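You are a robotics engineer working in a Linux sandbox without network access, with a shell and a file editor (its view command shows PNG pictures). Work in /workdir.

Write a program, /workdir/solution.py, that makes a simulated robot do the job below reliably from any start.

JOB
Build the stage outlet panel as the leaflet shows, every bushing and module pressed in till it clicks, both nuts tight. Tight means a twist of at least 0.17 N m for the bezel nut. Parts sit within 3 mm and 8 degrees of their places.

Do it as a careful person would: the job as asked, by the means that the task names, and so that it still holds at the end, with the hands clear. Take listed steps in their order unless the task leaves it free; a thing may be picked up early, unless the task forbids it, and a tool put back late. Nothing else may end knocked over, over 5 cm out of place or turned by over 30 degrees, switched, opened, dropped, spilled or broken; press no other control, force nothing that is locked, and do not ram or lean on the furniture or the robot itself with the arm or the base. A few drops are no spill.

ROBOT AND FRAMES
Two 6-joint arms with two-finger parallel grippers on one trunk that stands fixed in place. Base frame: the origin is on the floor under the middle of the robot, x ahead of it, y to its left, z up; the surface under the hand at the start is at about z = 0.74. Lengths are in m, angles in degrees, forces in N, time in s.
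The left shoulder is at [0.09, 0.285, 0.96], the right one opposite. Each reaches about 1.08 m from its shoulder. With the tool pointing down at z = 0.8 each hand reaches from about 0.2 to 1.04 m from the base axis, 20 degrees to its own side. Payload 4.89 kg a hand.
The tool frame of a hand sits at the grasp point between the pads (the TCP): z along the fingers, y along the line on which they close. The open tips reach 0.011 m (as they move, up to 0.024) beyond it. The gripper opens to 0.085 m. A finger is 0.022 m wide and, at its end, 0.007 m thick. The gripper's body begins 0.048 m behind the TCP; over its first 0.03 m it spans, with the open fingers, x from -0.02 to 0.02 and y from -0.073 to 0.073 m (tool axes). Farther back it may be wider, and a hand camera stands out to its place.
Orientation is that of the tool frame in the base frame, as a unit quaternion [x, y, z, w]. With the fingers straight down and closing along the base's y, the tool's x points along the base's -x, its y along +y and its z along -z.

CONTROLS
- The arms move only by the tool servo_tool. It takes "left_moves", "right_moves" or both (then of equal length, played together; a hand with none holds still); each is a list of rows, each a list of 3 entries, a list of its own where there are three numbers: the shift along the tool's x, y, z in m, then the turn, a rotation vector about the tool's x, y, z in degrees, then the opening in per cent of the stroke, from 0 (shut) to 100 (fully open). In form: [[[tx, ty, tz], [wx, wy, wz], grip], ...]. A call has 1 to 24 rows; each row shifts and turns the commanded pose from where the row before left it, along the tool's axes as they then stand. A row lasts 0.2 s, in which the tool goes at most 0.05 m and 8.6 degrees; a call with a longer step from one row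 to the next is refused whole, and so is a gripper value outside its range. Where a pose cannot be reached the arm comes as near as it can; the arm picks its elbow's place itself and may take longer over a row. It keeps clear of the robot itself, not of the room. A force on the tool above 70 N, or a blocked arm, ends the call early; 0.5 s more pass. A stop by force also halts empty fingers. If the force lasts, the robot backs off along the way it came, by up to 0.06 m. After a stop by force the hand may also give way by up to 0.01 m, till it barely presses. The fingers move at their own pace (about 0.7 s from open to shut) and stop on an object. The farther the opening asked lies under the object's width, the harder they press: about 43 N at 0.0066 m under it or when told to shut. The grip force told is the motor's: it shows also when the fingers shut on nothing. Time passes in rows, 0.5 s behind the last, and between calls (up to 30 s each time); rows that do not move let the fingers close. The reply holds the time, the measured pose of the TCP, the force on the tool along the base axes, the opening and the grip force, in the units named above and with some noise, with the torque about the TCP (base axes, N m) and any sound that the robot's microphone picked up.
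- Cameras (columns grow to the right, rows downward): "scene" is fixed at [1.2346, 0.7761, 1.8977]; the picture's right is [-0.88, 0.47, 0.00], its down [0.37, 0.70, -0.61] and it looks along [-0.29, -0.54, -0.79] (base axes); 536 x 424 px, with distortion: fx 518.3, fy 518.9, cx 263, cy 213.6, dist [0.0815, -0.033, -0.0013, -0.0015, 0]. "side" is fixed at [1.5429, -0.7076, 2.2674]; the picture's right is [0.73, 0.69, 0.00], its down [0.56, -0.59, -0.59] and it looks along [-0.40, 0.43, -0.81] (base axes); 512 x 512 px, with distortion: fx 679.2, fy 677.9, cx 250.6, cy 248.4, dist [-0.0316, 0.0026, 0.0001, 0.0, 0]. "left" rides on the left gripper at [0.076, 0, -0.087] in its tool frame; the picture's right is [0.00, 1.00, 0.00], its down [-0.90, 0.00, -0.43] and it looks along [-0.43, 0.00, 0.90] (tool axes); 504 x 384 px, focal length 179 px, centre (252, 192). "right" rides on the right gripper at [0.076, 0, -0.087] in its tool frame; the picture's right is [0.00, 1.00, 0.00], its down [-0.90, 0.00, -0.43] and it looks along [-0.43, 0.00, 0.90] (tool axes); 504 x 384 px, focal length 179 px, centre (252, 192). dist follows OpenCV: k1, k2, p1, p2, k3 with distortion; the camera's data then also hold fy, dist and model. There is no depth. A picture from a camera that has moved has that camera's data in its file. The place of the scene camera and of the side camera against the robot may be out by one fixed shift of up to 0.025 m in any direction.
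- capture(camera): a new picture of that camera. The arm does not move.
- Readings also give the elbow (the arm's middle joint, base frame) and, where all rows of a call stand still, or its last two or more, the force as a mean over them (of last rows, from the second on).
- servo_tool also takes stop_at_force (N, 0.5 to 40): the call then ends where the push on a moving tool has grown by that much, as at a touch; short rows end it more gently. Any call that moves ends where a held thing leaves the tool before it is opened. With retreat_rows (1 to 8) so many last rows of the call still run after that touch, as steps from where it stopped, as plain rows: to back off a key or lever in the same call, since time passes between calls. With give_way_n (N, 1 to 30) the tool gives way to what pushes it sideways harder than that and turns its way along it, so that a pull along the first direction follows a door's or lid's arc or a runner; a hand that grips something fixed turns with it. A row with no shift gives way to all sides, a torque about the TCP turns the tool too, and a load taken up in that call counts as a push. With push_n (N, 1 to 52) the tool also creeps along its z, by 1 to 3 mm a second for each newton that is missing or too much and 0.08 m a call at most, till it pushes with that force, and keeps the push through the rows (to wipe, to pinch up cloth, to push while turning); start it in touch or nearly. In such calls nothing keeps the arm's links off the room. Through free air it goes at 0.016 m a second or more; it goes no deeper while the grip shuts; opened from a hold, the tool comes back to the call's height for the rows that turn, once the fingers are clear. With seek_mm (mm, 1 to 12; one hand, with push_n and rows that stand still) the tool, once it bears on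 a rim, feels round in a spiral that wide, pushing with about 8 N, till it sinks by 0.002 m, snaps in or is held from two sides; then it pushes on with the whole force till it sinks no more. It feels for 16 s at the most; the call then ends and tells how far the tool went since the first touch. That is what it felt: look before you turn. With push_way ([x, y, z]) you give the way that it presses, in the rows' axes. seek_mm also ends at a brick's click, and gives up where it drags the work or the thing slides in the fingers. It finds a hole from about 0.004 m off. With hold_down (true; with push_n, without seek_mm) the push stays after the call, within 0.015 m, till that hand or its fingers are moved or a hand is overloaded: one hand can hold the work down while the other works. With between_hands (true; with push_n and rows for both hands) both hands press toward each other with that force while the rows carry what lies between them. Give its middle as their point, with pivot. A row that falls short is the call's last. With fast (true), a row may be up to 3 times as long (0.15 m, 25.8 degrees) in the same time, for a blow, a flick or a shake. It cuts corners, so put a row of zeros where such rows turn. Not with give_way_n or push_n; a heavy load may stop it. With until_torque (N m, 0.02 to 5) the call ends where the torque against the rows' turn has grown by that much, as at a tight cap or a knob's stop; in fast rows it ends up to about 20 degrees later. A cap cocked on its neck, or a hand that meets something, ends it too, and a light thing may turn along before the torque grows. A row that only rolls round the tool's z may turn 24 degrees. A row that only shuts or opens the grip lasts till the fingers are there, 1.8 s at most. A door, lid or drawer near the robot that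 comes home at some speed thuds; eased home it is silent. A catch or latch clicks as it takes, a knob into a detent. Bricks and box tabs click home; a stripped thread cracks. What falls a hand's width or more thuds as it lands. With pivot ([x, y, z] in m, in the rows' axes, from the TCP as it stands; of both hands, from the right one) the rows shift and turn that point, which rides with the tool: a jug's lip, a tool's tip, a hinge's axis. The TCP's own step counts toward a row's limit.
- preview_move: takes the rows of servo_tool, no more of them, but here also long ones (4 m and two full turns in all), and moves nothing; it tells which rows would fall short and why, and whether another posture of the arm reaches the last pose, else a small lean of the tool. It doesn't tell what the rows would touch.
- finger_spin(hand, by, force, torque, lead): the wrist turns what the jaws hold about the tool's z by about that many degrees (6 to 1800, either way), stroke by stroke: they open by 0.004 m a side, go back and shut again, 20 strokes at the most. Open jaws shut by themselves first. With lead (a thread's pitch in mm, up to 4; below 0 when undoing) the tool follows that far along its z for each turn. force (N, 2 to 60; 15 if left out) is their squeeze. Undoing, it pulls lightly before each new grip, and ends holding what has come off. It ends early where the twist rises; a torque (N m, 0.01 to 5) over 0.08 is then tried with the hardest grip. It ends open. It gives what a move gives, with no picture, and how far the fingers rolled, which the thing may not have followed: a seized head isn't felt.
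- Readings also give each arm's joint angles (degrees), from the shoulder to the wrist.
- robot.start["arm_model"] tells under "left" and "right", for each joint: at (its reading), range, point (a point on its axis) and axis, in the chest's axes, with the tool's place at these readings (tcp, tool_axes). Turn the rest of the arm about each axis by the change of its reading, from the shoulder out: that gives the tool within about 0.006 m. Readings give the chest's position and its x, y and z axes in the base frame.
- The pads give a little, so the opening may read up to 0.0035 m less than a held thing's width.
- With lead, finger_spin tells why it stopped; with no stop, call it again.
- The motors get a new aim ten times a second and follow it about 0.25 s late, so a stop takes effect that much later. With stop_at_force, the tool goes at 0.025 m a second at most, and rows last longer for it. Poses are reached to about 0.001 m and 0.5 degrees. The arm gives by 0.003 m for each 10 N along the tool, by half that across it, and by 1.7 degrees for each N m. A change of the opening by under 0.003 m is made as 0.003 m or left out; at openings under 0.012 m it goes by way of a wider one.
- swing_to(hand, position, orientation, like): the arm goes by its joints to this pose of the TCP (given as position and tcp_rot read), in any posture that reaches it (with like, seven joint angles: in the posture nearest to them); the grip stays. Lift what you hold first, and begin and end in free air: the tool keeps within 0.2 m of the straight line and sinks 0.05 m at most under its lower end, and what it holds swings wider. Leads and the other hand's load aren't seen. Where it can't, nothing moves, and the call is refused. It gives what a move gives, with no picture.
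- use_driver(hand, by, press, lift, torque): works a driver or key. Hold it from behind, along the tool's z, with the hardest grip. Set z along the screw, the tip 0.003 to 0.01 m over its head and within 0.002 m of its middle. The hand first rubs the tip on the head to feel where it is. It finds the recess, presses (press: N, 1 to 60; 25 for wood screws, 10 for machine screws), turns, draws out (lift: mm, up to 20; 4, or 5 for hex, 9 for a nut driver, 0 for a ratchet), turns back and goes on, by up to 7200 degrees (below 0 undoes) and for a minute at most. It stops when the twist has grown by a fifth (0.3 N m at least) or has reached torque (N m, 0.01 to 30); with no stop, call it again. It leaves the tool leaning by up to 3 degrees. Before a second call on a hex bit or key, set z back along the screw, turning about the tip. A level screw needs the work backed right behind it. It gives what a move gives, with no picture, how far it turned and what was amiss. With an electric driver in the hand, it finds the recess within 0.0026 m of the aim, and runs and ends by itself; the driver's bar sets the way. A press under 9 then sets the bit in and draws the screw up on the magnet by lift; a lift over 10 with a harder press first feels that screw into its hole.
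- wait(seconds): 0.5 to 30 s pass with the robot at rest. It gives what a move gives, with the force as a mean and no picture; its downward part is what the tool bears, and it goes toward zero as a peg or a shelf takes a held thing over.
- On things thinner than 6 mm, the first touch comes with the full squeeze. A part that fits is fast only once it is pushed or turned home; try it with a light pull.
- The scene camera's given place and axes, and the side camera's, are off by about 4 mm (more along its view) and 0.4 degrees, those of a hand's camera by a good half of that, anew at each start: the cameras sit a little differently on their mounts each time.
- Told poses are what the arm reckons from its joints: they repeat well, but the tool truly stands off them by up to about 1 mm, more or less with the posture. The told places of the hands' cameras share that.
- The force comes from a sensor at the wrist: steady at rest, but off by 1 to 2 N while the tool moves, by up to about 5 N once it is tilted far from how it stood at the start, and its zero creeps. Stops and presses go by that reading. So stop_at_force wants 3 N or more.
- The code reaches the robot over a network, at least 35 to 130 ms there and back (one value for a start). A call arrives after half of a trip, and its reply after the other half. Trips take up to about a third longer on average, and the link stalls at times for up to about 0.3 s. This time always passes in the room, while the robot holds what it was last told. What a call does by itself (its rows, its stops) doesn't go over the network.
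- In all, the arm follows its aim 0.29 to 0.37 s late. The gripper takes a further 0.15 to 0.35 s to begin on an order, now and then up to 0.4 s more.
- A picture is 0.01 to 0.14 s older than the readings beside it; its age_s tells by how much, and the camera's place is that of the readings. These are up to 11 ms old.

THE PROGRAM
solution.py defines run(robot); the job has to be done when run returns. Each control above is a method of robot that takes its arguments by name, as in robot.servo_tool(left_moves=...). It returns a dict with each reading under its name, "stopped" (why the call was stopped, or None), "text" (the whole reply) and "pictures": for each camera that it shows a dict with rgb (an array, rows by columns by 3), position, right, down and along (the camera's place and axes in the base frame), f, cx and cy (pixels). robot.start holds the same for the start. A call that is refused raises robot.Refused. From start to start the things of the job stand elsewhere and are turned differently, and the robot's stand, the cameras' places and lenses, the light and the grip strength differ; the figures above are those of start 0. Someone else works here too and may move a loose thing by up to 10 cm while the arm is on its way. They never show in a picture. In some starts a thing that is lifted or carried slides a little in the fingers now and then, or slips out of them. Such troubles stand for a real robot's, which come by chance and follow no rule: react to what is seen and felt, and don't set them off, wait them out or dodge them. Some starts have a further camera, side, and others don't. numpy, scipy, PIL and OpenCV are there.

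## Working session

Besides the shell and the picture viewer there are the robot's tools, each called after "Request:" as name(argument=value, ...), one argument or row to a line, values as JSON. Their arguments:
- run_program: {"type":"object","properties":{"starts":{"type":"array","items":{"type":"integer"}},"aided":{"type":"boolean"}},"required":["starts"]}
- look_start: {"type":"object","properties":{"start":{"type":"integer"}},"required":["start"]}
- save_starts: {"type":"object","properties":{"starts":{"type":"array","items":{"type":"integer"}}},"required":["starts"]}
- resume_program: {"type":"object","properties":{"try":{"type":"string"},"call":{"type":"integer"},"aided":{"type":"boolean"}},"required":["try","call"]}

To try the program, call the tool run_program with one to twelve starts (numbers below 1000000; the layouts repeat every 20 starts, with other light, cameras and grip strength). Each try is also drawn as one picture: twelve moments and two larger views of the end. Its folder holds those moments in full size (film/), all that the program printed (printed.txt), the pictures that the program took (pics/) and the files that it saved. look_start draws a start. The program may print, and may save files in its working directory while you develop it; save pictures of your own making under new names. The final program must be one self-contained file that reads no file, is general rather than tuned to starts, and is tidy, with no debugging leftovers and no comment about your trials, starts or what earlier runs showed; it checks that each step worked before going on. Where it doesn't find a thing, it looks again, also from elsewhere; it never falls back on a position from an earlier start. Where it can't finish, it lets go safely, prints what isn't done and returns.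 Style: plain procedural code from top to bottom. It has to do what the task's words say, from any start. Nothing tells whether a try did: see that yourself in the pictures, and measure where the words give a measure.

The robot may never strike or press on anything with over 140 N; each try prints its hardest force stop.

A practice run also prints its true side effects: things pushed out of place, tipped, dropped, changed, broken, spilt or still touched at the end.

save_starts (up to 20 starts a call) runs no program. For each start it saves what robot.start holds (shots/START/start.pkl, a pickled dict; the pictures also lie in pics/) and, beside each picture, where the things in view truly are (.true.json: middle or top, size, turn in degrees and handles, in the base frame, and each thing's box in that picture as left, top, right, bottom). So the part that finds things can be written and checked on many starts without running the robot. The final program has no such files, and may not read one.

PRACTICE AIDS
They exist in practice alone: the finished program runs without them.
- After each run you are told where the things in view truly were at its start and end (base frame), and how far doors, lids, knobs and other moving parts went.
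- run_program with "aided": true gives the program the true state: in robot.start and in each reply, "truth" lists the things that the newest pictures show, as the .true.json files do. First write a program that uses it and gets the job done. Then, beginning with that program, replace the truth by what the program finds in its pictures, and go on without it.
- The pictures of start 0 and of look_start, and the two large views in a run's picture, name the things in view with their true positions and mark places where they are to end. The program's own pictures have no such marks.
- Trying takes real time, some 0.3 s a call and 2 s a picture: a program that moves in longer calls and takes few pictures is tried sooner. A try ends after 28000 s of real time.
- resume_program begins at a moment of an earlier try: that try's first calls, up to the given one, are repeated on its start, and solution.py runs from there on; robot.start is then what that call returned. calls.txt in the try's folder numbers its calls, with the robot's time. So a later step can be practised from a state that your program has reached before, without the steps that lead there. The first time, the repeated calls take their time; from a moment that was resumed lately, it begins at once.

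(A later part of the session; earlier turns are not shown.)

```bash
cd /workdir && cat src/40_arms.py src/50_finding.py
```

```text
# ------------------------------------------------------------------ arms

SIDE = {"left": 1, "right": -1}
OTHER = {"left": "right", "right": "left"}
DOWN = np.diag([-1.0, 1, -1, 1])
CAMERA = np.array([76.0, 0, -87])
state = {}


def fingertip(opening):
    """How far the fingers reach beyond the tool's origin."""
    return np.sqrt(57.5 ** 2 - (opening / 2 - 5.7) ** 2) - 33


def gripper(opening):
    tip = fingertip(opening)
    return ([disc(75, -200, -65)] + [block(22, 7.5, tip - 38, tip, 0, s * (opening / 2 + 3.75)) for s in BOTH]
            + [block(15, 3, tip - 38, tip - 6.5, 0, s * (opening / 2 + 9)) for s in BOTH]
            + [block(39, 31, -65, tip - 38, 0, s * (opening / 2 + 16)) for s in BOTH])


def hand_skin(opening):
    """Points over the gripper, its camera and the sloping backs of its fingers."""
    backs = [(x, s * (opening / 2 + 7.3 + up / 2), fingertip(opening) - up)
             for x in (-7.5, 0, 7.5) for s in BOTH for up in np.geomspace(7, 80, 20)]
    return np.vstack([skin(gripper(opening) + [block(36, 42, -110, -76, 78)], 4.0), backs])


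def tool_pose(x, y, z, yaw=0.0, lean_x=0.0, lean_y=0.0):
    """The tool pointing down, turned by yaw, with its fingers leaning toward +x and +y."""
    return twist([x, y, z, lean_y, -lean_x, 0]) @ turned(yaw) @ DOWN


def rest_pose(hand):
    return tool_pose(700, 450 * SIDE[hand], 1060)


def aimed_at(point, away, yaw, lean_x, lean_y):
    """A pose of the tool from which its camera looks at a point."""
    return tool_pose(*point, yaw, lean_x, lean_y) @ frame((away / 8, 0, -away) - CAMERA)


def arm_posture(hand, pose):
    """The bearing of the arm's plane, how far the arm is stretched, and its links as (end, end, radius)."""
    side = SIDE[hand]
    shoulder = np.array([60, 420 * side, 960.0])
    wrist = pose[:3, 3] - 242 * pose[:3, 2]
    way = wrist - shoulder
    bearing = np.arctan2(way[1], way[0]) + side * np.arcsin(134 / max(134, norm(way[:2])))
    ahead = np.array([np.cos(bearing), np.sin(bearing), 0])
    across = np.array([-ahead[1], ahead[0], 0])
    link = np.cross(pose[:3, 2], across)
    inward = -side * across
    cuff = wrist - 134 * inward - 100 * link / norm(link)
    out, up = (cuff - shoulder) @ ahead, cuff[2] - shoulder[2]
    stretch = np.hypot(out, up)
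    rise = np.arctan2(up, out) + np.arccos(min(1, (425 ** 2 + stretch ** 2 - 392 ** 2) / (2 * 425 * stretch)))
    elbow = shoulder + 425 * (ahead * np.cos(rise) + [0, 0, np.sin(rise)])
    links = [(shoulder + 138 * inward, elbow + 138 * inward, 55), (elbow, cuff, 64), (cuff, cuff + 134 * inward, 67),
             (cuff + 134 * inward, wrist, 67), (elbow, elbow + 180 * inward, 68)]
    return np.degrees(bearing), stretch, links


def tool_coordinates(hand, pose):
    """The arguments of tool_pose, with the yaw counted the way that the wrist can turn."""
    axis = pose[:3, 2]
    lean = axis[:2] / (norm(axis[:2]) + 1e-9) * np.degrees(np.arctan2(norm(axis[:2]), -axis[2]))
    yaw = yaw_of(twist([0, 0, 0, -lean[1], lean[0], 0]) @ pose @ DOWN)
    bearing = arm_posture(hand, pose)[0]
    return np.array([*pose[:3, 3], bearing + wrap(yaw - bearing), *lean])


def between(hand, start, end, step, turn):
    """Poses along the straight way from start to end."""
    a, b = tool_coordinates(hand, start), tool_coordinates(hand, end)
    count = int(max(norm((b - a)[:3]) / step, (abs(b[3] - a[3]) + norm((b - a)[4:])) / turn)) + 1
    return [tool_pose(*q) for q in np.linspace(a, b, count + 1)]


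def note(reply):
    state["readings"].update(reply)
    if state["pressed"] and any(sound in str(reply.get("heard")) for sound in ("snap", "click")):
        state["pressed"]["clicked"] = state["pressed"]["kind"] in CLICKING
    if "leant on" in reply["text"]:
        print("An arm has brushed against something.")
    return reply


def tool(hand):
    """The measured pose of the tool."""
    pose = frame(np.array(state["readings"][hand + "_position"]) * 1000)
    pose[:3, :3] = Rotation.from_quat(state["readings"][hand + "_tcp_rot"]).as_matrix()
    return pose


def opening_of(hand):
    return state["readings"][hand + "_opening"] * 1000


def force_on(hand):
    return np.array(state["readings"][hand + "_ft_force"])


def move(hand, *poses, opening=None, step=40.0, turn=8.0, still=0, **options):
    """Takes the tool through the poses. Tells whether something stopped it."""
    if opening is not None:
        state["grip"][hand] = float(np.clip(opening / 0.85, 0, 100))
    way = [state["aim"][hand]]
    for pose in poses:
        way += between(hand, way[-1], pose, step, turn)[1:]
    way += [way[-1]] * (still if poses else max(still, 1))
    steps = [inv(a) @ b for a, b in zip(way, way[1:])]
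    rows = [[(s[:3, 3] / 1000).tolist(), Rotation.from_matrix(s[:3, :3]).as_rotvec(degrees=True).tolist(),
             state["grip"][hand]] for s in steps]
    for first in range(0, len(rows), 24):
        reply = note(state["robot"].servo_tool(**{hand + "_moves": rows[first:first + 24]}, **options))
        if reply["stopped"] or "out of reach" in reply["text"]:
            state["aim"][hand] = tool(hand)
            if state["held"] and "left the tool" in reply["text"]:
                lose()
            return True
    state["aim"][hand] = way[-1]
    return False


def lose():
    """Notes where the held thing has slipped out, and breaks off the step."""
    thing, state["held"] = state["held"], None
    thing["pose"], thing["astray"] = tool(state["active"]) @ thing["in hand"], True
    raise RuntimeError("the %s slipped out of the fingers" % thing["kind"])


def settle(hand):
    """In free air: draws the reckoned aim toward where the tool has come to rest."""
    aim, now = tool_coordinates(hand, state["aim"][hand]), tool_coordinates(hand, tool(hand))
    state["aim"][hand] = tool_pose(*(aim + (1.0 if norm(now - aim) > 3 else 0.4) * (now - aim)))


def look(hand):
    """Takes a picture with a hand's camera."""
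    picture = note(state["robot"].capture(camera=hand))["pictures"][hand]
    told = frame(np.array(picture["position"]) * 1000)
    told[:3, :3] = np.c_[picture["right"], picture["down"], picture["along"]]
    centre = picture["cx"], picture["cy"]
    return make_view(hand, picture["rgb"], told, picture["f"], centre, tool(hand), opening_of(hand))


def make_view(hand, rgb, told, f, centre, at, opening):
    smooth = cv2.GaussianBlur(rgb.astype(np.float32), (0, 0), 0.6)
    return {"hand": hand, "rgb": rgb, "told": told, "pose": told @ state["mount"][hand], "f": f, "tool": at,
            "centre": np.array(centre) - 0.5, "covers": [(gripper(opening), at)], "opening": opening,
            "slope": [cv2.Scharr(smooth, -1, 1, 0) / 32, cv2.Scharr(smooth, -1, 0, 1) / 32]}


# ------------------------------------------------------------------ finding things

CELL = 2.0


def ramp(value, nil, full):
    return np.clip((value - nil) / (full - nil), 0, 1)


def colours(view):
    """How much each pixel looks like each colour, judged against the green table top."""
    if "colours" in view:
        return view["colours"]
    rows, columns = view["rgb"].shape[:2]
    pixels = np.mgrid[1.5:rows:4, 1.5:columns:4][::-1].transpose(1, 2, 0)
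    rays = np.dstack([(pixels - view["centre"]) / view["f"], np.ones(pixels.shape[:2])]).reshape(-1, 3)
    covered = np.any([hidden(model, pose, apply(view["pose"], 400 * rays), view["pose"][:3, 3], 3.0)
                      for model, pose in view["covers"]], axis=0)
    free = cv2.resize(np.float32(~covered).reshape(pixels.shape[:2]), (columns, rows))
    logs = np.log(cv2.GaussianBlur(view["rgb"].astype(np.float32), (0, 0), 0.7) + 12)
    green, warm, light = logs @ np.float32([-0.5, 1, -0.5]), logs @ np.float32([1, 0, -1]), logs.mean(2)
    if view["hand"] not in state["table colour"]:
        table = (free > 0.9) & (green > np.percentile(green[free > 0.9], 60))
        state["table colour"][view["hand"]] = np.median(green[table]), np.median(warm[table])
    green, warm = green - state["table colour"][view["hand"]][0], warm - state["table colour"][view["hand"]][1]
    table = free * ramp(green, -0.06, -0.03) * ramp(abs(warm), 0.15, 0.08) * ramp(light, 4.0, 4.4) + 1e-4
    light = light - np.divide(*[cv2.blur(cv2.blur(image, (81, 81)), (81, 81)) for image in (light * table, table)])
    thing = np.maximum(ramp(green, -0.035, -0.085), ramp(light, -0.7, -1.0))
    grey = thing * ramp(abs(warm - 0.03), 0.4, 0.2)
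    hue = green / np.maximum(warm, 0.1)
    view["colours"] = {
        "free": free, "any": thing, "grey": grey,
        "pale": grey * ramp(light, -0.5, -0.2), "dark": grey * ramp(light, -0.05, -0.4),
        "blue": ramp(warm, -0.15, -0.4), "orange": ramp(warm, 0.5, 0.8) * ramp(abs(hue + 0.15), 0.18, 0.1),
        "red": ramp(warm, 0.2, 0.5) * ramp(hue, -0.25, -0.35), "brass": ramp(warm, 0.2, 0.45) * ramp(hue, -0.05, 0.03)}
    return view["colours"]


def plan_view(views, colour, xs, ys, z):
    """How much the views agree on the colour at each place of a level. Where none shows it, anything may be."""
    points = np.dstack([*np.meshgrid(xs, ys, indexing="ij"), np.full((len(xs), len(ys)), z)])
    total, weights = 1e-15 * (colour == "any"), 1e-15
    for view in views:
        pixels, way = np.float32(project(view, points)), view["pose"][:3, 3] - points
        nearness = (way[..., 2] / (way ** 2).sum(2)) ** 3
        weight = cv2.remap(colours(view)["free"], pixels, None, cv2.INTER_LINEAR) * nearness
        total = total + weight * cv2.remap(colours(view)[colour], pixels, None, cv2.INTER_LINEAR)
        weights = weights + weight
    return np.float32(total / weights)


def stencil(model, z, size):
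    """Weights that count for a colour just within a level cut through the model, and against it just outside."""
    steps = np.arange(-size, size + 1) * CELL
    points = np.dstack([*np.meshgrid(steps, steps, indexing="ij"), np.full((len(steps),) * 2, z)])
    gap, whole = [distance(m, np.eye(4), points.reshape(-1, 3)).reshape(points.shape[:2]) for m in (
        [p[:3] + (z - 50, z + 50) + p[5:] for p in model if p[3] < z < p[4] and p[7] in roles]
        for roles in (("solid", "plain", "hole"), ("solid", "plain")))]
    inside, outside = ramp(gap, 0.5, -1.5), ramp(gap, 0.5, 3) * ramp(gap, 10, 6)
    holes, outside = outside * (whole < 0), outside * (whole >= 0)
    outside += holes * min(8, outside.sum() / (holes.sum() + 1e-9))
    border = inside * ramp(gap, -10, -6)
    return np.float32((inside / inside.sum() + border / border.sum()) / 2 - outside / outside.sum())


def candidates(views, kind, middle, reach, count):
    """The likeliest places of a kind of thing within reach of the middle, as (score, pose)."""
    model, colour, levels, yaws = LOOKS[kind]
    size = int((max(np.hypot(p[1], p[2]) for p in model) / 2 + 10) / CELL)
    xs, ys = [m + CELL * np.arange(-int(r / CELL) - size, int(r / CELL) + size + 1) for m, r in zip(middle, reach)]
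    plan = np.min([plan_view(views, colour, xs, ys, middle[2] + z) for z in levels], axis=0)
    weights = stencil(model, np.mean(levels), size)
    scores = np.array([cv2.filter2D(plan, -1, cv2.warpAffine(weights, cv2.getRotationMatrix2D(
        (size, size), float(yaw), 1), weights.shape))[size:-size, size:-size] for yaw in yaws])
    best, xs, ys, found = scores.max(0), xs[size:-size], ys[size:-size], []
    for _ in range(count):
        i, j = np.unravel_index(np.argmax(best), best.shape)
        found.append((best[i, j], frame((xs[i], ys[j], middle[2]), yaws[scores[:, i, j].argmax()])))
        best[np.hypot(xs[:, None] - xs[i], ys - ys[j]) < 22] = -1
    return found


def silhouette(view, model, pose):
    """The pixels that a thing takes up."""
    mask = np.zeros(view["rgb"].shape[:2], np.uint8)
    for prism in model:
        ring = corners(prism)
        ends = np.float32(project(view, apply(pose, [np.c_[ring, np.full(len(ring), z)] for z in prism[3:5]])))
        if prism[7] == "hole":
            ends = cv2.intersectConvexConvex(ends[0], ends[1])[1]
        if prism[7] != "mark" and ends is not None:
            hull = cv2.convexHull(np.int32(16 * np.clip(ends.reshape(-1, 2), -20000, 20000)))
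            cv2.fillConvexPoly(mask, hull, int(prism[7] != "hole"), shift=4)
    return mask


def singled_out(view, thing):
    """The view, without the known things that could be taken for this one."""
    colour, free = LOOKS[thing["kind"]][1], colours(view)["free"].copy()
    for other in state["things"]:
        shade = LOOKS[other["kind"]][1] if other["kind"] in LOOKS else "any"
        if other is not thing and (shade in (colour, "any") or {shade, colour} in ({"grey", "dark"}, {"grey", "pale"})):
            if colour == "brass" or other["kind"] != "rack":
                free[cv2.dilate(silhouette(view, MODELS[other["kind"]], other["pose"]), np.ones((3, 3))) > 0] = 0
    maps = {"free": colours(view)["free"], colour: free * colours(view)[colour]}
    return {**view, "told apart": free, "colours": maps}


def likeness(views, kind, pose):
    """How much more of its colour singled-out views show within a thing's outline than just outside it."""
    sums = np.zeros(4)
    for view in views:
        mask = silhouette(view, MODELS[kind], pose)
        if LOOKS[kind][1] in ("orange", "blue"):
            head, stem = silhouette(view, MODELS[kind][:1], pose), silhouette(view, MODELS[kind][1:], pose)
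            mask = head if apply(inv(pose), view["pose"][:3, 3])[2] > MODELS[kind][0][3] else np.uint8(head > stem)
        x, y, width, height = cv2.boundingRect(mask)
        part = np.s_[max(0, y - 4):y + height + 4, max(0, x - 4):x + width + 4]
        inside, colour, clear = mask[part] > 0, view["colours"][LOOKS[kind][1]][part], view["told apart"][part]
        outside = cv2.dilate(mask[part], np.ones((9, 9))) > mask[part]
        sums += colour[inside].sum(), (0.1 + 0.9 * clear[inside]).sum(), colour[outside].sum(), clear[outside].sum()
    return sums[0] / (sums[1] + 1) - sums[2] / (sums[3] + 1)


def climb(views, kind, pose, freedoms, steps):
    """Shifts and turns a pose for as long as that makes it more like the pictures. Gives (likeness, pose)."""
    best, lever = likeness(views, kind, pose), size_of(kind) / 2
    for step in steps:
        for change in np.tile(np.diag([1, 1, 1] + [45 / lever] * 3)[:freedoms], (2, 1)):
            for sign in BOTH:
                for _ in range(6):
                    pivot = frame(middle_of(MODELS[kind], pose))
                    moved = pivot @ twist(sign * step * change) @ inv(pivot) @ pose
                    score = likeness(views, kind, moved)
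                    if score <= best:
                        break
                    best, pose = score, moved
    return best, pose


def edge_maps(view, colour):
    """For twelve directions, how near each pixel is to a crisp edge that faces that way; last, the colour."""
    logs = np.log(cv2.GaussianBlur(view["rgb"].astype(np.float32), (0, 0), 0.8) + 30)
    slopes = cv2.Scharr(logs, -1, 1, 0) / 32 + 1j * cv2.Scharr(logs, -1, 0, 1) / 32
    slope = np.sqrt((slopes ** 2).mean(2))
    crests = cv2.Canny(np.int16(3000 * slope.real), np.int16(3000 * slope.imag), 30, 30, L2gradient=True) > 0
    strength, cone, maps = crests * ramp(abs(slope), 0.005, 0.05), -norm(np.mgrid[-3:4, -3:4], axis=0) / 4, []
    for angle in range(0, 180, 15):
        facing = ramp(abs(wrap(np.angle(slope, deg=True) - angle, 180)), 30, 12)
        near = grey_dilation(np.float32(strength * facing), structure=cone)
        maps.append(near - cv2.blur(near, (25, 25)) / 2)
    return 0.3 + colours(view)["free"] * (np.array(maps + [colours(view)[colour]]) - 0.3)


def small_guesses(views, thing, middle, reach, roll_step):
    """The poses of a small thing, over all ways of lying near the middle, whose edges the views bear out best."""
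    kind, model, steps = thing["kind"], MODELS[thing["kind"]], np.arange(-reach, reach + 1, 1.5)
    places = np.array(list(product(steps, steps, range(-6, 30, 3)))) + [*middle[:2], 0]
    places[:, 2] += skyline(0, thing)[cells_of(places)]
    middle, windows, found = np.r_[middle[:2], np.median(places[:, 2])], [], []
    for view in views:
        maps = np.pad(view["edges"], ((0, 0), (60, 60), (60, 60)))
        pixels = np.clip(np.rint(project(view, places)).astype(int), 0, np.array(view["rgb"].shape[1::-1]) - 1)
        slid = np.lib.stride_tricks.sliding_window_view(maps, np.ptp(pixels, axis=0)[::-1] + 1, axis=(1, 2))
        windows.append(({**view, "covers": []}, slid, pixels.min(0) + 60, tuple((pixels - pixels.min(0)).T[::-1])))
    tilts = sorted({0, 20, 38, 58, 106, 124, 142, 160, *TUMBLES[kind]})
    for tilt, roll in product(tilts, range(0, SAME_SHAPE[kind][1], roll_step)):
        count = 1 + int(24 * np.sin(np.radians(tilt))) if is_round(kind) or roll else 24
        for yaw in np.arange(count) * 360 / count:
            turn, scores = turned(yaw) @ tilted(tilt) @ turned(roll), 0
            pose = frame(middle - middle_of(model, turn)) @ turn
            for view, slid, corner, pixels in windows:
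                points, tangents = visible_edges(view, [p for p in model if p[7] != "mark"], pose, step=3.0)
                if len(points):
                    spots, normals = edge_normals(view, pose, points, tangents)
                    angles = np.rint(np.degrees(np.arctan2(normals[:, 1], normals[:, 0])) / 15).astype(int) % 12
                    for weight, layers, at in ((1, angles, spots), (0.3, 12, project(view, apply(pose, core(model))))):
                        at = np.clip(np.rint(at - project(view, middle)).astype(int), -60, 60) + corner
                        scores = scores + weight * slid[layers, at[:, 1], at[:, 0]].mean(0)[pixels]
            found.append((np.max(scores), frame(places[np.argmax(scores)] - middle) @ pose))
    return [pose for _, pose in sorted(found, key=lambda option: -option[0])]


def large_guesses(views, kind, seed):
    """The poses of a strip, plate or bezel near a rough one whose outlines the views bear out best."""
    model, found = MODELS[kind], []
    for roll, pitch in product((0, -30, 30, -60, 60, 90) if kind == "strip" else (0, -20, 20), (0, -15, 15, -35, 35)):
        turn = turned(yaw_of(seed)) @ tilted(pitch, roll)
        found.append(climb(views, kind, frame(middle_of(model, seed) - middle_of(model, turn)) @ turn, 3, [3]))
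    poses = [pose for _, pose in sorted(found, key=lambda option: -option[0])[:6]]
    return poses + [climb(views, kind, pose, 6, [3, 1.5])[1] for pose in poses]


def perches(thing, middle, reach):
    """The poses near the middle in which a plate or the bezel would come to rest on what stands there."""
    model, steps, poses = MODELS[thing["kind"]], np.arange(-reach, reach + 1, 4), []
    xs, ys = [np.linspace(1 - side / 2, side / 2 - 1, int(side / 7)) for side in model[0][1:3]]
    under = np.array(list(product(xs, ys, [model[0][3]])))
    under = under[distance(model, np.eye(4), under) <= 0] - under.mean(0)
    slid = np.lib.stride_tricks.sliding_window_view(np.float32(skyline(2, thing) - 2), (len(steps),) * 2)
    tilts = [tilted(pitch, roll) for pitch in range(-42, 43, 6) for roll in range(-60, 61, 10)]
    for yaw in range(0, 180, 3):
        turns, levels = turned(yaw) @ np.array(tilts), []
        for turn in turns:
            points = apply(turn, under) + [*middle[:2] - reach, 0]
            levels.append((slid[cells_of(points)] - np.float32(points[:, 2, None, None])).max(0))
        which, i, j = np.nonzero(np.array(levels) < np.min(levels, axis=0) + 1.5)
        laid = turns[which]
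        laid[:, :3, 3] = np.c_[middle[0] + steps[i], middle[1] + steps[j], np.array(levels)[which, i, j]]
        poses.append(laid @ frame((0, 0, -model[0][3])))
    return np.concatenate(poses)


def perched_guesses(views, thing, middle):
    """The resting poses of a plate or the bezel whose upper edges the views bear out best."""
    rings = [(*outline(p, (p[1] + p[2]) / 10), p[4]) for p in MODELS[thing["kind"]] if p[7] != "plain"]
    ends = np.concatenate([[np.c_[ring + step * along, np.tile([z, 1], (len(ring), 1))] for step in (0, 1)]
                           for ring, along, z in rings], axis=1)

    def scores(poses):
        points, total = np.tensordot(ends, poses[:, :3], (2, 2)), 0
        for view in views:
            spots, beside = project(view, points)
            angles = np.rint(np.angle((beside - spots) @ [1j, -1], deg=True) / 15).astype(int) % 12
            at = np.rint(np.clip(spots, 0, np.array(view["rgb"].shape[1::-1]) - 1)).astype(int)
            total = total + view["edges"][angles, at[..., 1], at[..., 0]].mean(0)
        return total

    poses = perches(thing, middle, 72)
    poses = poses[np.argsort(np.concatenate([-scores(part) for part in np.array_split(poses, 300)]))[:300]]
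    for step in np.geomspace(5, 0.7, 24):
        options = poses[:, None] @ np.array([twist(step * change) for change in np.vstack([np.eye(7, 6), -np.eye(6)])])
        poses = options[np.arange(len(poses)), scores(options.reshape(-1, 4, 4)).reshape(len(poses), -1).argmax(1)]
    found = []
    for pose in poses[np.argsort(-scores(poses))]:
        if all(abs(ends @ (pose - other).T).max() > 4 for other in found):
            found.append(pose)
    return found[:5]


def recognise(views, thing, seed, last):
    """Finds how a thing lies near a rough pose, whichever way it has fallen. Gives (score, pose)."""
    kind, model = thing["kind"], MODELS[thing["kind"]]
    views = [{**view, "edges": edge_maps(view, LOOKS[kind][1])} for view in views]

    def best_of(guesses):
        found = []
        for pose in guesses:
            for spread in (3, 1):
                pose, share = fit(views, model, pose, [spread] * 3 + [2 * spread] * 3, around(thing))
            gap = room(apply(pose, skin(model, 4.0)), thing, *things("leaflet"))
            rests = abs(gap) < 4 and room(apply(raised(pose, 2), core(model)), thing) > -1
            like = likeness(views, kind, pose)
            coloured = like > 0.15 or LOOKS[kind][1] in ("pale", "grey", "dark")
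            found.append((share + like / 3 if rests and coloured else 0.0, pose))
        return max(found, key=lambda option: option[0])

    guesses = [raised(last, -drop) for drop in range(0, 50, 6) if norm(last[:2, 3] - seed[:2, 3]) < 100]
    if kind in TUMBLES:
        seed = small_guesses(views, thing, middle_of(model, seed), 36, 90)[0]
        return best_of(guesses + small_guesses(views, thing, middle_of(model, seed), 12, 18)[:8])
    guesses += large_guesses(views, kind, seed)
    if kind != "strip":
        guesses += perched_guesses(views, thing, seed[:2, 3])
    near = best_of(guesses)[1]
    score, pose = best_of([near] + [near @ frame(by * axis) for by in (-8, 8, -17, 17) for axis in np.eye(3)[:2]])
    if "plate" in kind and score < 0.9:
        turns = [turned(yaw_of(seed)) @ tilted(pitch, 180) for pitch in (0, -10, 10)]
        return best_of([pose] + [climb(views, kind, resting(thing, seed[:2, 3], turn), 2, [3])[1] for turn in turns])
    return score, pose


def read_face(views, kind, pose):
    """Turns a module's pose to agree with the marks on its face."""
    sign, marks = MARKS[kind]
    steps = np.arange(-12, 12.1, 0.25)
    grid = np.dstack([*np.meshgrid(steps, steps, indexing="ij"), np.full((len(steps),) * 2, FACE)])
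    channel, radius = 2 if kind == "data module" else 0, 7 if kind == "audio module" else 10.5
    faces = [sample(np.float32(view["rgb"][..., channel]), project(view, apply(pose, grid))) for view in views]
    grid = grid[6:-6, 6:-6]
    within = np.float32(ramp(norm(grid[..., :2], axis=2), radius + 0.5, radius - 0.5))
    turns, scores = np.arange(-180, 180, {"audio module": 1, "power module": 90, "data module": 180}[kind]), []
    for turn in turns:
        points = apply(turned(-turn), grid.reshape(-1, 3))
        drawn = np.max([ramp(prism_distance(mark, points), 0.7, -0.7) for mark in marks], axis=0).reshape(within.shape)
        drawn = np.float32(sign * (drawn - np.average(drawn, weights=within)) * within)
        scores.append(sum(cv2.matchTemplate(face, drawn / norm(drawn), cv2.TM_CCORR).max() for face in faces))
    return pose @ turned(turns[np.argmax(scores)])


def calibrate(hand, views, box):
    """Finds how the camera sits on the hand from views of the box all round. Gives the box's pose."""
    model, x, spreads = MODELS["box"], np.zeros(12), [3, 3, 3, 0.3, 0.3, 0.3] + [9, 9, 9, 0, 0, 5]
    for reach in (7, 6, 5, 4, 3, 2, 2, 1.5, 1.5):
        matches = []
        for view in views:
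            points, tangents = visible_edges(view, model, box @ twist(x[6:]))
            if len(points) > 8:
                matches.append((view, points) + match_edges(view, box @ twist(x[6:]), points, tangents, reach))

        def misses(step):
            seat, pose = twist(step[:6]), box @ twist(step[6:])
            return np.concatenate([((project({**v, "pose": v["told"] @ seat}, apply(pose, p)) - found) * normals).sum(1)
                                   for v, p, found, normals, _ in matches])

        x = solve(misses, 0.1 * np.concatenate([m[4] for m in matches]), spreads, x, reach / 3)
        state["mount"][hand] = twist(x[:6])
        for view in views:
            view["pose"] = view["told"] @ state["mount"][hand]
    return box @ twist(x[6:])
```

```bash
cd /workdir && cat src/60_planning.py
```

```text
# ------------------------------------------------------------------ planning

def things(kind):
    return [thing for thing in state["things"] if thing["kind"] == kind]


def all_but(*skipped):
    return [thing for thing in state["things"] if all(thing is not other for other in skipped)]


def loose():
    """The parts that are neither built in nor in the hand."""
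    return [t for t in state["things"] if t["kind"] in COUNTS and not t.get("placed") and t is not state["held"]]


def around(thing):
    """The models and poses of the things near one."""
    return [(MODELS[t["kind"]], t["pose"]) for t in all_but(thing) if norm((t["pose"] - thing["pose"])[:3, 3]) < 200]


def room(points, *skipped):
    """How far the points keep from the table and from everything known on it, up to 30."""
    gap = min(30, points[:, 2].min() - state["table"])
    for thing in all_but(*skipped):
        model = MODELS[thing["kind"]]
        local = apply(inv(thing["pose"]), points)
        bounds = np.max([[abs(p[5]) + p[1] / 2, abs(p[6]) + p[2] / 2, p[4]] for p in model], axis=0) + max(gap, 0)
        near = (abs(local[:, :2]) < bounds[:2]).all(1) & (local[:, 2] < bounds[2])
        if near.any():
            gap = min(gap, distance(model, thing["pose"], points[near]).min())
    return gap


def strain(hand, pose, cramped=False):
    """How awkward a pose is for the arm; infinite where it is out of reach or too near the table, leaflet or box.

    Cramped poses, for a part that can be reached in no other way, may use up the margins at a high cost.
    """
    bearing, stretch, links = arm_posture(hand, pose)
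    # Where the tool leans, the last joint's angle differs from the tool's yaw.
    across = (turned(-bearing) @ pose)[1]
    turn = max(abs(tool_coordinates(hand, pose)[3] - bearing), abs(np.degrees(np.arctan2(*across[:2]))))
    used = max((stretch - 808) / 4, (state["table"] + 25 - min(b[2] - radius for _, b, radius in links)) / 18)
    if used > cramped or turn > 165:
        return np.inf
    gap, points = 99, np.linspace([link[0] for link in links], [link[1] for link in links], 20).reshape(-1, 3)
    for kind, model in (("leaflet", MODELS["leaflet"]), ("box", [block(140, 220, 0, RIM)])):
        for thing in things(kind):
            gap = min(gap, (distance(model, thing["pose"], points).reshape(20, -1) - [link[2] for link in links]).min())
    used = max(used, (12 - gap) / 14)
    if used > cramped:
        return np.inf
    if used > 0:
        return 100 + 100 * used
    return 2 * ramp(stretch, 760, 808) + 3 * ramp(gap, 68, 20) + 6 * ramp(gap, 20, 12) + ramp(turn, 60, 165)


def lifting_strain(hand, pose, lift):
    """The strain of taking a thing in a pose. It has to be lifted by 30, and it is better if it can be by more."""
    low = strain(hand, pose, cramped=True)
    worst = max(low, strain(hand, raised(pose, 30), cramped=True)) if low < np.inf else low
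    return worst if worst > 100 else (low + min(20, strain(hand, raised(pose, max(30, lift))))) / 2


def has_tumbled(kind, pose):
    return kind in TUMBLES and tilt_of(pose) > 15


def lies_flat(kind, pose):
    return kind == "strip" and tilt_of(pose) > 38


def is_overturned(kind, pose):
    return "plate" in kind and tilt_of(pose) > 120


def holds(kind, pose, to_pass_on=False):
    """The ways to hold a thing that lies in a pose, as (the tool's pose in the thing's frame, width)."""
    _, length, breadth, neck, top = MODELS[kind][0][:5]
    places = [(frame((x, y, z), yaw), width) for x, y, z, yaw, width in HOLDS[kind]]
    # A pitched pad reaches lowest at one corner, so that corner is brought nearer to the middle.
    pitches = sorted([*np.linspace(-62, 62, 17), -58, 58], key=abs)
    shifts = [(pitch, np.clip(pitch / 4, -5, 5)) for pitch in pitches] + [(0, -7.5), (0, 7.5)]
    options = [((11 - abs(shift)) * np.sin(np.radians(abs(pitch))), pitch, shift, 0) for pitch, shift in shifts]
    if lies_flat(kind, pose):
        face = twist([0, 0, top / 2, -90 * np.sign(pose[2, 1]), 0, 0])
        xs = (-53, 53, -43, 43) if to_pass_on else range(-36, 37, 9)
        rolls = 0, -np.degrees(np.arcsin(face[2, 1])), -8, 8, -16, 16, -24, 24
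        places = [(face @ twist([x, 0, 0, roll, 0, 0]) @ frame((0, 0, -0.5 - abs(roll) / 3), yaw),
                   top - roll ** 2 / 250) for x, yaw, roll in product(xs, (0, 180), rolls)]
        # Only a pad's corner reaches low enough for so thin an edge.
        options = [option for option in options if abs(option[1]) > 10]
    elif is_overturned(kind, pose):
        places = [(tilted(180) @ frame((x, 0, -top - 5), yaw), breadth) for x in (-55, 55) for yaw in (0, 180)]
    elif has_tumbled(kind, pose):
        places = [(frame((0, 0, (neck + top) / 2), yaw), width) for width, yaw in {length: 90, breadth: 0}.items()]
        places += [(twist([0, 0, top / 2, 90 * s, 0, 0]), top) for s in BOTH if abs(pose[2, 2]) < 0.3]
        options = [(0, pitch, shift, 3 * (abs(pitch) < 120)) for shift in (0, -6, 6) for pitch in range(-180, 180, 15)]
    return [(place @ tool_pose(0, 0, level, 0, pitch) @ frame((-shift, 0, depth - fingertip(width))), width)
            for level, pitch, shift, depth in options for place, width in places]


def hold_cost(hand, thing, pose, hold):
    """The cost of a hold on a thing that lies in a pose, and the best of the poses that are alike."""
    grasp, width = hold
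    key = hand, id(thing), pose.tobytes(), grasp.tobytes()
    if key not in state["costs"]:
        best = np.inf, pose
        for turn in (SAME_SHAPE if has_tumbled(thing["kind"], thing["pose"]) else ALIKE).get(thing["kind"], [0]):
            at = pose @ turned(turn) @ grasp
            # The fingers point downward, close about level and hold no thing near its lower end.
            if at[2, 2] > -0.45 or abs(at[2, 1]) > 0.6 or at[2, 3] < pose[2, 3] - 30:
                continue
            lean = 180 - tilt_of(at)
            cost = lean / 15 + ramp(lean, 45, 60) + 10 * abs(at[2, 1]) + 2 * (width > 50)
            if cost < best[0]:
                cost += lifting_strain(hand, at, state["table"] + STUD_TOP + 15 - pose[2, 3])
            if cost < best[0]:
                points = apply(raised(at, 3), hand_skin(width + 5))
                gap, lowest = room(points, thing), state["table"] + (1.5 if lies_flat(thing["kind"], pose) else 3)
                cost += np.inf if gap < 1 or points[:, 2].min() < lowest else 4 * ramp(gap, 4, 1)
            if cost < best[0]:
                best = cost, pose @ turned(turn)
        state["costs"][key] = best
    return state["costs"][key]


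def plan_carry(thing, start, end, upright=False, bound=np.inf):
    """The best hand and hold to take a thing from one pose to another, if any costs less than the bound."""
    best = {"cost": np.inf}
    for hold in holds(thing["kind"], start, to_pass_on=end is start):
        for hand in SIDE:
            lean = sum(180 - tilt_of(pose @ hold[0]) for pose in (start, end) if tilt_of(pose) < 5)
            if lean / 15 < bound and not (upright and lean > 5):
                early, here = hold_cost(hand, thing, start, hold)
                if early < bound:
                    late, there = hold_cost(hand, thing, end, hold)
                    if early + late < bound:
                        bound = early + late - 0.2
                        best = {"cost": early + late, "hand": hand, "hold": hold, "start": here, "end": there}
    return best


def resting(thing, spot, turn):
    """The pose of a thing that lies on the table, turned as given, with its middle at a spot."""
    points = apply(turn, skin(MODELS[thing["kind"]], 2.0))
    return frame([*(spot - middle_of(MODELS[thing["kind"]], turn)[:2]), state["table"] - points[:, 2].min()]) @ turn


def free_spots(thing, margin=18, pull=2.0):
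    """Places on the table where a thing can be set down: first those near to it and, by the pull, to the box."""
    box, half = things("box")[0]["pose"][:2, 3], np.array(MODELS[thing["kind"]][0][1:3]) / 2
    others = np.vstack([apply(t["pose"], skin(MODELS[t["kind"]], 8.0)) for t in all_but(thing)])
    others = others[others[:, 2] < state["table"] + 60, :2]
    spots = [box + (x, y) for x in range(-180, 60, 30) for y in range(-560, 561, 40)]
    spots = [spot for spot in spots if (abs(others - spot) - np.maximum(half, 20)).max(1).min() > margin
             and is_vacant(thing["kind"], frame((*spot, state["table"])), thing)]
    return sorted(spots, key=lambda spot: norm(spot - thing["pose"][:2, 3]) + pull * norm(spot - box))[:40:2]


def is_vacant(kind, pose, skip=None):
    """Whether no other known thing takes up that part of the table."""
    points = apply(pose, skin(MODELS[kind][:1], 5.0) * [0.7, 0.7, 1])
    for other in all_but(skip):
        prism = MODELS[other["kind"]][0]
        flat = frame(other["pose"][:3, 3], yaw_of(other["pose"]))
        if prism_distance(prism[:3] + (-99, 199) + prism[5:], apply(inv(flat), points)).min() < 0:
            return False
    return True


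def plan_righting(thing):
    """A carry that stands a fallen thing up, or lays it on its side for that, or at least takes it into the open."""
    kind, start, roomy = thing["kind"], thing["pose"], free_spots(thing, 90, 0.5)[:3]

    def stops(spots, yaws, tilt, rolls):
        return [resting(thing, spot, turned(yaw) @ tilted(tilt) @ turned(roll))
                for spot, yaw, roll in product(spots, yaws, rolls)]

    if kind in TUMBLES:
        rolls = (0,) if is_round(kind) else (0, 90)
        standing = stops(free_spots(thing, 45, 0.5)[:2] + roomy, (0,), 0, rolls)
        lying = stops(roomy, (180, 90, -90), TUMBLES[kind][0], rolls)
    else:
        # A plate is stood on one end, leaning so that it tips onto its feet, away from the table's nearer end.
        roomy, lying = free_spots(thing, 60, 0.5)[:4], []
        standing = [stop for spot in roomy for side in [np.copysign(1, spot[1])]
                    for stop in stops([spot + (0, 30 * side)], (90 * side,), 76, (0, 180))]
        standing += stops(roomy, (180,), 76, (0, 180))
    as_is = [resting(thing, spot, turned(yaw) @ start) for spot in roomy for yaw in range(0, 360, 60)]

    def first_good(pose, ends):
        best = {"cost": np.inf}
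        for end in ends:
            carry = plan_carry(thing, pose, end, bound=best["cost"] - 1)
            if carry["cost"] < np.inf and (ends is not lying or first_good(end, standing)["cost"] < 13):
                best = carry
            if best["cost"] < 12:
                break
        return best

    best = first_good(start, standing)
    for ends, bearable in ((lying, 15), (as_is, 22)):
        if best["cost"] > bearable:
            best = min(best, first_good(start, ends), key=lambda carry: carry["cost"])
    return best


def plan_hand_over(giver, slant, goal):
    """How to offer the held strip in a slanting pose: the giver's pose, the taker's hold and the strip's last pose."""
    strip, taker, options = state["held"], OTHER[giver], []
    offers = [slant @ turned(yaw) @ flip @ inv(strip["in hand"]) for yaw in (0, 180)
              for flip in (np.eye(4), twist([0, 0, MODELS["strip"][0][4], 180, 0, 0]))]
    for (grasp, width), x in product(holds("strip", goal), range(-36, 37, 12)):
        hold = frame((x, 0, 0)) @ grasp, width
        cost, end = hold_cost(taker, strip, goal, hold)
        cost += strain(taker, slant @ hold[0]) + abs(x) / 20
        swept = np.vstack([apply(slant @ frame((0, 0, up)) @ hold[0], hand_skin(16)) for up in (0, 25, 50)])
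        for offer in offers:
            if offer[2, 2] < 0:
                gap = distance(gripper(opening_of(giver) + 10), offer, swept).min()
                options.append((cost + strain(giver, offer) + 20 * ramp(gap, 12, 0), offer, hold, end))
    return min(options, key=lambda option: option[0])[1:]


def plan_drag(thing):
    """The shifts along the table that bring a thing into the open and within easy reach, the best first."""
    points, options = apply(thing["pose"], skin(MODELS[thing["kind"]], 4.0)), []
    steps = skyline(2, thing) - points[:, 2].min()
    space = np.minimum(4 * distance_transform_edt((steps < 7) & (steps > -20)), 40)
    for bearing, length in product(np.radians(range(0, 360, 30)), (15, 30, 50, 70)):
        shift = length * np.array([np.cos(bearing), np.sin(bearing), 0])
        blocked = min(room(points + part * shift + [0, 0, 3], thing) for part in np.linspace(0.2, 1, 9)) <= 0
        middle = points.mean(0) + shift
        stretch, hand = min((arm_posture(hand, tool_pose(*middle))[1], hand) for hand in SIDE)
        effort = min(strain(hand, tool_pose(*middle, 0, lean, -lean * SIDE[hand])) for lean in (0, 15, 30))
        if length == 15 or not blocked:
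            cost = length / 8 - space[cells_of(points + shift)].mean() + 50 * blocked
            options.append((cost + 0.7 * max(0, stretch - 800) + 2 * min(effort, 12), shift))
    return [shift for _, shift in sorted(options, key=lambda option: option[0])]


def drag_points(thing, ahead):
    """Where the fingertips may go to drag a thing, as (opening, point): first astride it, then shut on its top."""
    kind, model, heights = thing["kind"], MODELS[thing["kind"]], skyline(5) - 5
    middle = thing["pose"] @ frame((0, 0, np.mean(model[0][3:5])))
    spots = apply(middle, [(x, 0, 0) for x in sorted({hold[0] for hold in HOLDS[kind]}, key=abs)])
    foot = apply(thing["pose"], skin(model, 4.0))[:, 2].min()
    astride = [] if kind == "strip" else [(50, 14)] * ("plate" in kind) + [(50, 4), (68, 4), (85, 4)]
    tops = [(spot, by) for by in (-3, 5) for spot in spots]
    if "plate" in kind or kind == "bezel":
        tops += [(apply(middle, (*spot, 0)), 0) for spot in 0.88 * outline(model[0], size_of(kind) / 5)[0]]
    return ([(opening, np.r_[spot[:2], foot + up]) for opening, up in astride for spot in spots[:1 if up > 4 else 3]]
            + [(0, np.r_[spot[:2], heights[cells_of(spot[None])]] + by * ahead) for spot, by in tops])


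def touches(thing, point, opening):
    """The costs, hands and poses that bring the fingertips to a point on a thing or astride it, the easiest first."""
    options, skipped = [], [thing] if opening < 20 else []
    for hand, yaw, pitch in product(SIDE, range(0, 360, 15), range(-60, 61, 10)):
        at = frame(point, yaw) @ tool_pose(0, 0, 0, 0, pitch) @ frame((-11 * np.sign(pitch), 0, -fingertip(opening)))
        options.append((lifting_strain(hand, at, 50) + abs(pitch) / 10, hand, at))
    for cost, hand, at in sorted(options, key=lambda option: option[0]):
        if cost < np.inf and room(apply(at, hand_skin(opening)), *skipped) > 1.5:
            yield cost, hand, at


def plan(thing, goal):
    """The next carry on a thing's way to its goal, and whether it ends there."""
    if has_tumbled(thing["kind"], thing["pose"]) or is_overturned(thing["kind"], thing["pose"]):
        return plan_righting(thing), False
    if lies_flat(thing["kind"], thing["pose"]):
        best = direct = plan_carry(thing, thing["pose"], thing["pose"])
        for spot in free_spots(thing, 40)[:6] if direct["cost"] == np.inf else []:
            stop = raised(resting(thing, spot, thing["pose"]), 4)
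            best = min(best, plan_carry(thing, thing["pose"], stop), key=lambda carry: carry["cost"])
        return best, best is direct
    upright = thing["kind"] == "nut"
    best = direct = plan_carry(thing, thing["pose"], goal, upright)
    cost = direct["cost"]
    for spot in free_spots(thing) if cost > 10 else []:
        stop = resting(thing, spot, turned(yaw_of(goal)))
        first = plan_carry(thing, thing["pose"], stop, bound=cost - 2)
        if first["cost"] < np.inf:
            rest = plan_carry(thing, stop, goal, upright, cost - 2 - first["cost"])["cost"]
            if first["cost"] + 2 + min(rest, 100) < cost:
                best, cost = first, first["cost"] + 2 + min(rest, 100)
    return best, best is direct


def skyline(margin, *skipped):
    """A map in steps of 4 of how high the things on the table stand, each grown by the margin."""
    heights = np.full((400, 500), state["table"] + margin)
    for thing in all_but(*skipped):
        for prism in MODELS[thing["kind"]]:
            if prism[7] in ("solid", "plain"):
                cells = cells_of(apply(thing["pose"], skin([prism], 20.0)))
                low, high = np.clip([np.min(cells, axis=1) - 8, np.max(cells, axis=1) + 9], 0, heights.shape)
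                i, j = np.mgrid[low[0]:high[0], low[1]:high[1]].reshape(2, -1)
                tops = apply(inv(thing["pose"]), np.c_[4 * i, 4 * j - 1000, np.full(len(i), 1500)])
                enter, leave = crossing(prism, tops, np.tile(-1500 * thing["pose"][2, :3], (len(i), 1)), margin)
                heights[i, j] = np.maximum(heights[i, j], np.where(enter < leave, 1500 * (1 - enter), 0))
    return heights


def cells_of(points):
    return tuple(np.clip(np.rint((points[:, :2] + [0, 1000]) / 4).astype(int), 0, (399, 499)).T)


def height_over(heights, points):
    """How far points keep over a skyline."""
    return (points[:, 2] - heights[cells_of(points)]).min()


def route(hand, stations, points, heights):
    """Poses through the stations that clear the skyline: low with a thing in the hand, else in one arch."""
    step, turn = (12, 5) if state["held"] else (25, 8)
    poses = stations[:1]
    for start, end in zip(stations, stations[1:]):
        poses += between(hand, start, end, step, turn)[1:]
    own = np.array([pose[2, 3] for pose in poses])
    levels = own - [height_over(heights, apply(pose, points)) for pose in poses]
    if state["held"]:
        levels = grey_closing(grey_dilation(levels, 3), 7)
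    else:
        levels = np.maximum(own, grey_dilation(levels, 3))
        levels = np.minimum(np.maximum.accumulate(levels), np.maximum.accumulate(levels[::-1])[::-1])
    cramped = any(strain(hand, raised(poses[end], up)) == np.inf for end in (0, -1) for up in (0, 30))
    for floor in state["table"] + np.arange(0, 400, 15):
        way = [raised(pose, max(level, floor) - pose[2, 3]) for pose, level in zip(poses, levels)]
        if floor > levels.min() - 15 and all(strain(hand, pose, cramped) < np.inf for pose in way[1:-1]):
            return way
    return None


def way_to(hand, goal, opening):
    """Poses that take the tool to a goal clear of everything on the table, or None."""
    start, held = state["aim"][hand], state["held"]
    points = np.vstack([hand_skin(opening_of(hand)), hand_skin(opening or opening_of(hand))])
    span, detours = goal[:3, 3] - start[:3, 3], [[]]
    heights = skyline(min(10 if held else 16, 3 + 0.15 * norm(span[:2]) + 20 * norm((goal - start)[:3, :3])), held)
    if held:
        points = np.vstack([points, apply(held["in hand"], skin(MODELS[held["kind"]], 4.0))])
        half = (tool_coordinates(hand, start) + tool_coordinates(hand, goal)) / 2
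        detours += [[tool_pose(*(half + np.r_[along * span[:2] + aside * span[1::-1] * [1, -1], 0, 0, 0, 0]))]
                    for along in (-0.2, 0.1, 0.4) for aside in (-0.5, -0.3, -0.15, 0.15, 0.3, 0.5)
                    if norm(span[:2]) > 60]

    def risk(way):
        cramp = max([100] + [strain(hand, pose, cramped=True) for pose in way[1:-1]])
        return cramp, sum(15 + apply(pose, points)[:, 2].min() - state["table"] for pose in way)

    ways = [way for way in (route(hand, [start, *via, goal], points, heights) for via in detours) if way]
    if ways:
        return min(ways, key=risk)
    return route(hand, [start, tool_pose(790, 220 * SIDE[hand], max(start[2, 3], goal[2, 3])), goal], points, heights)


def travel(hand, goal, opening=None):
    """Takes the tool to a pose by a clear way, with the other arm parked."""
    if state["active"] not in (hand, None):
        park(state["active"])
    state["active"] = hand
    way = way_to(hand, goal, opening)
    if not way:
        raise RuntimeError("the %s arm has no clear way" % hand)
    step = 3 if strain(hand, goal) == np.inf else 20 if state["held"] else 45
    stopped = move(hand, *way, goal, opening=opening, step=step, still=2)
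    settle(hand)
    if stopped or norm(tool(hand)[:3, 3] - goal[:3, 3]) > 6:
        raise RuntimeError("the %s arm did not get where it was sent" % hand)


def stand_back(hand):
    """Takes a hand that has helped the active one back to its rest."""
    if norm(tool(hand)[:3, 3] - rest_pose(hand)[:3, 3]) > 20:
        move(hand, state["aim"][hand] @ frame((0, 0, -90)), rest_pose(hand), step=25, still=2)
        settle(hand)


def park(hand):
    state["active"] = hand
    travel(hand, rest_pose(hand))
    state["active"] = None
```

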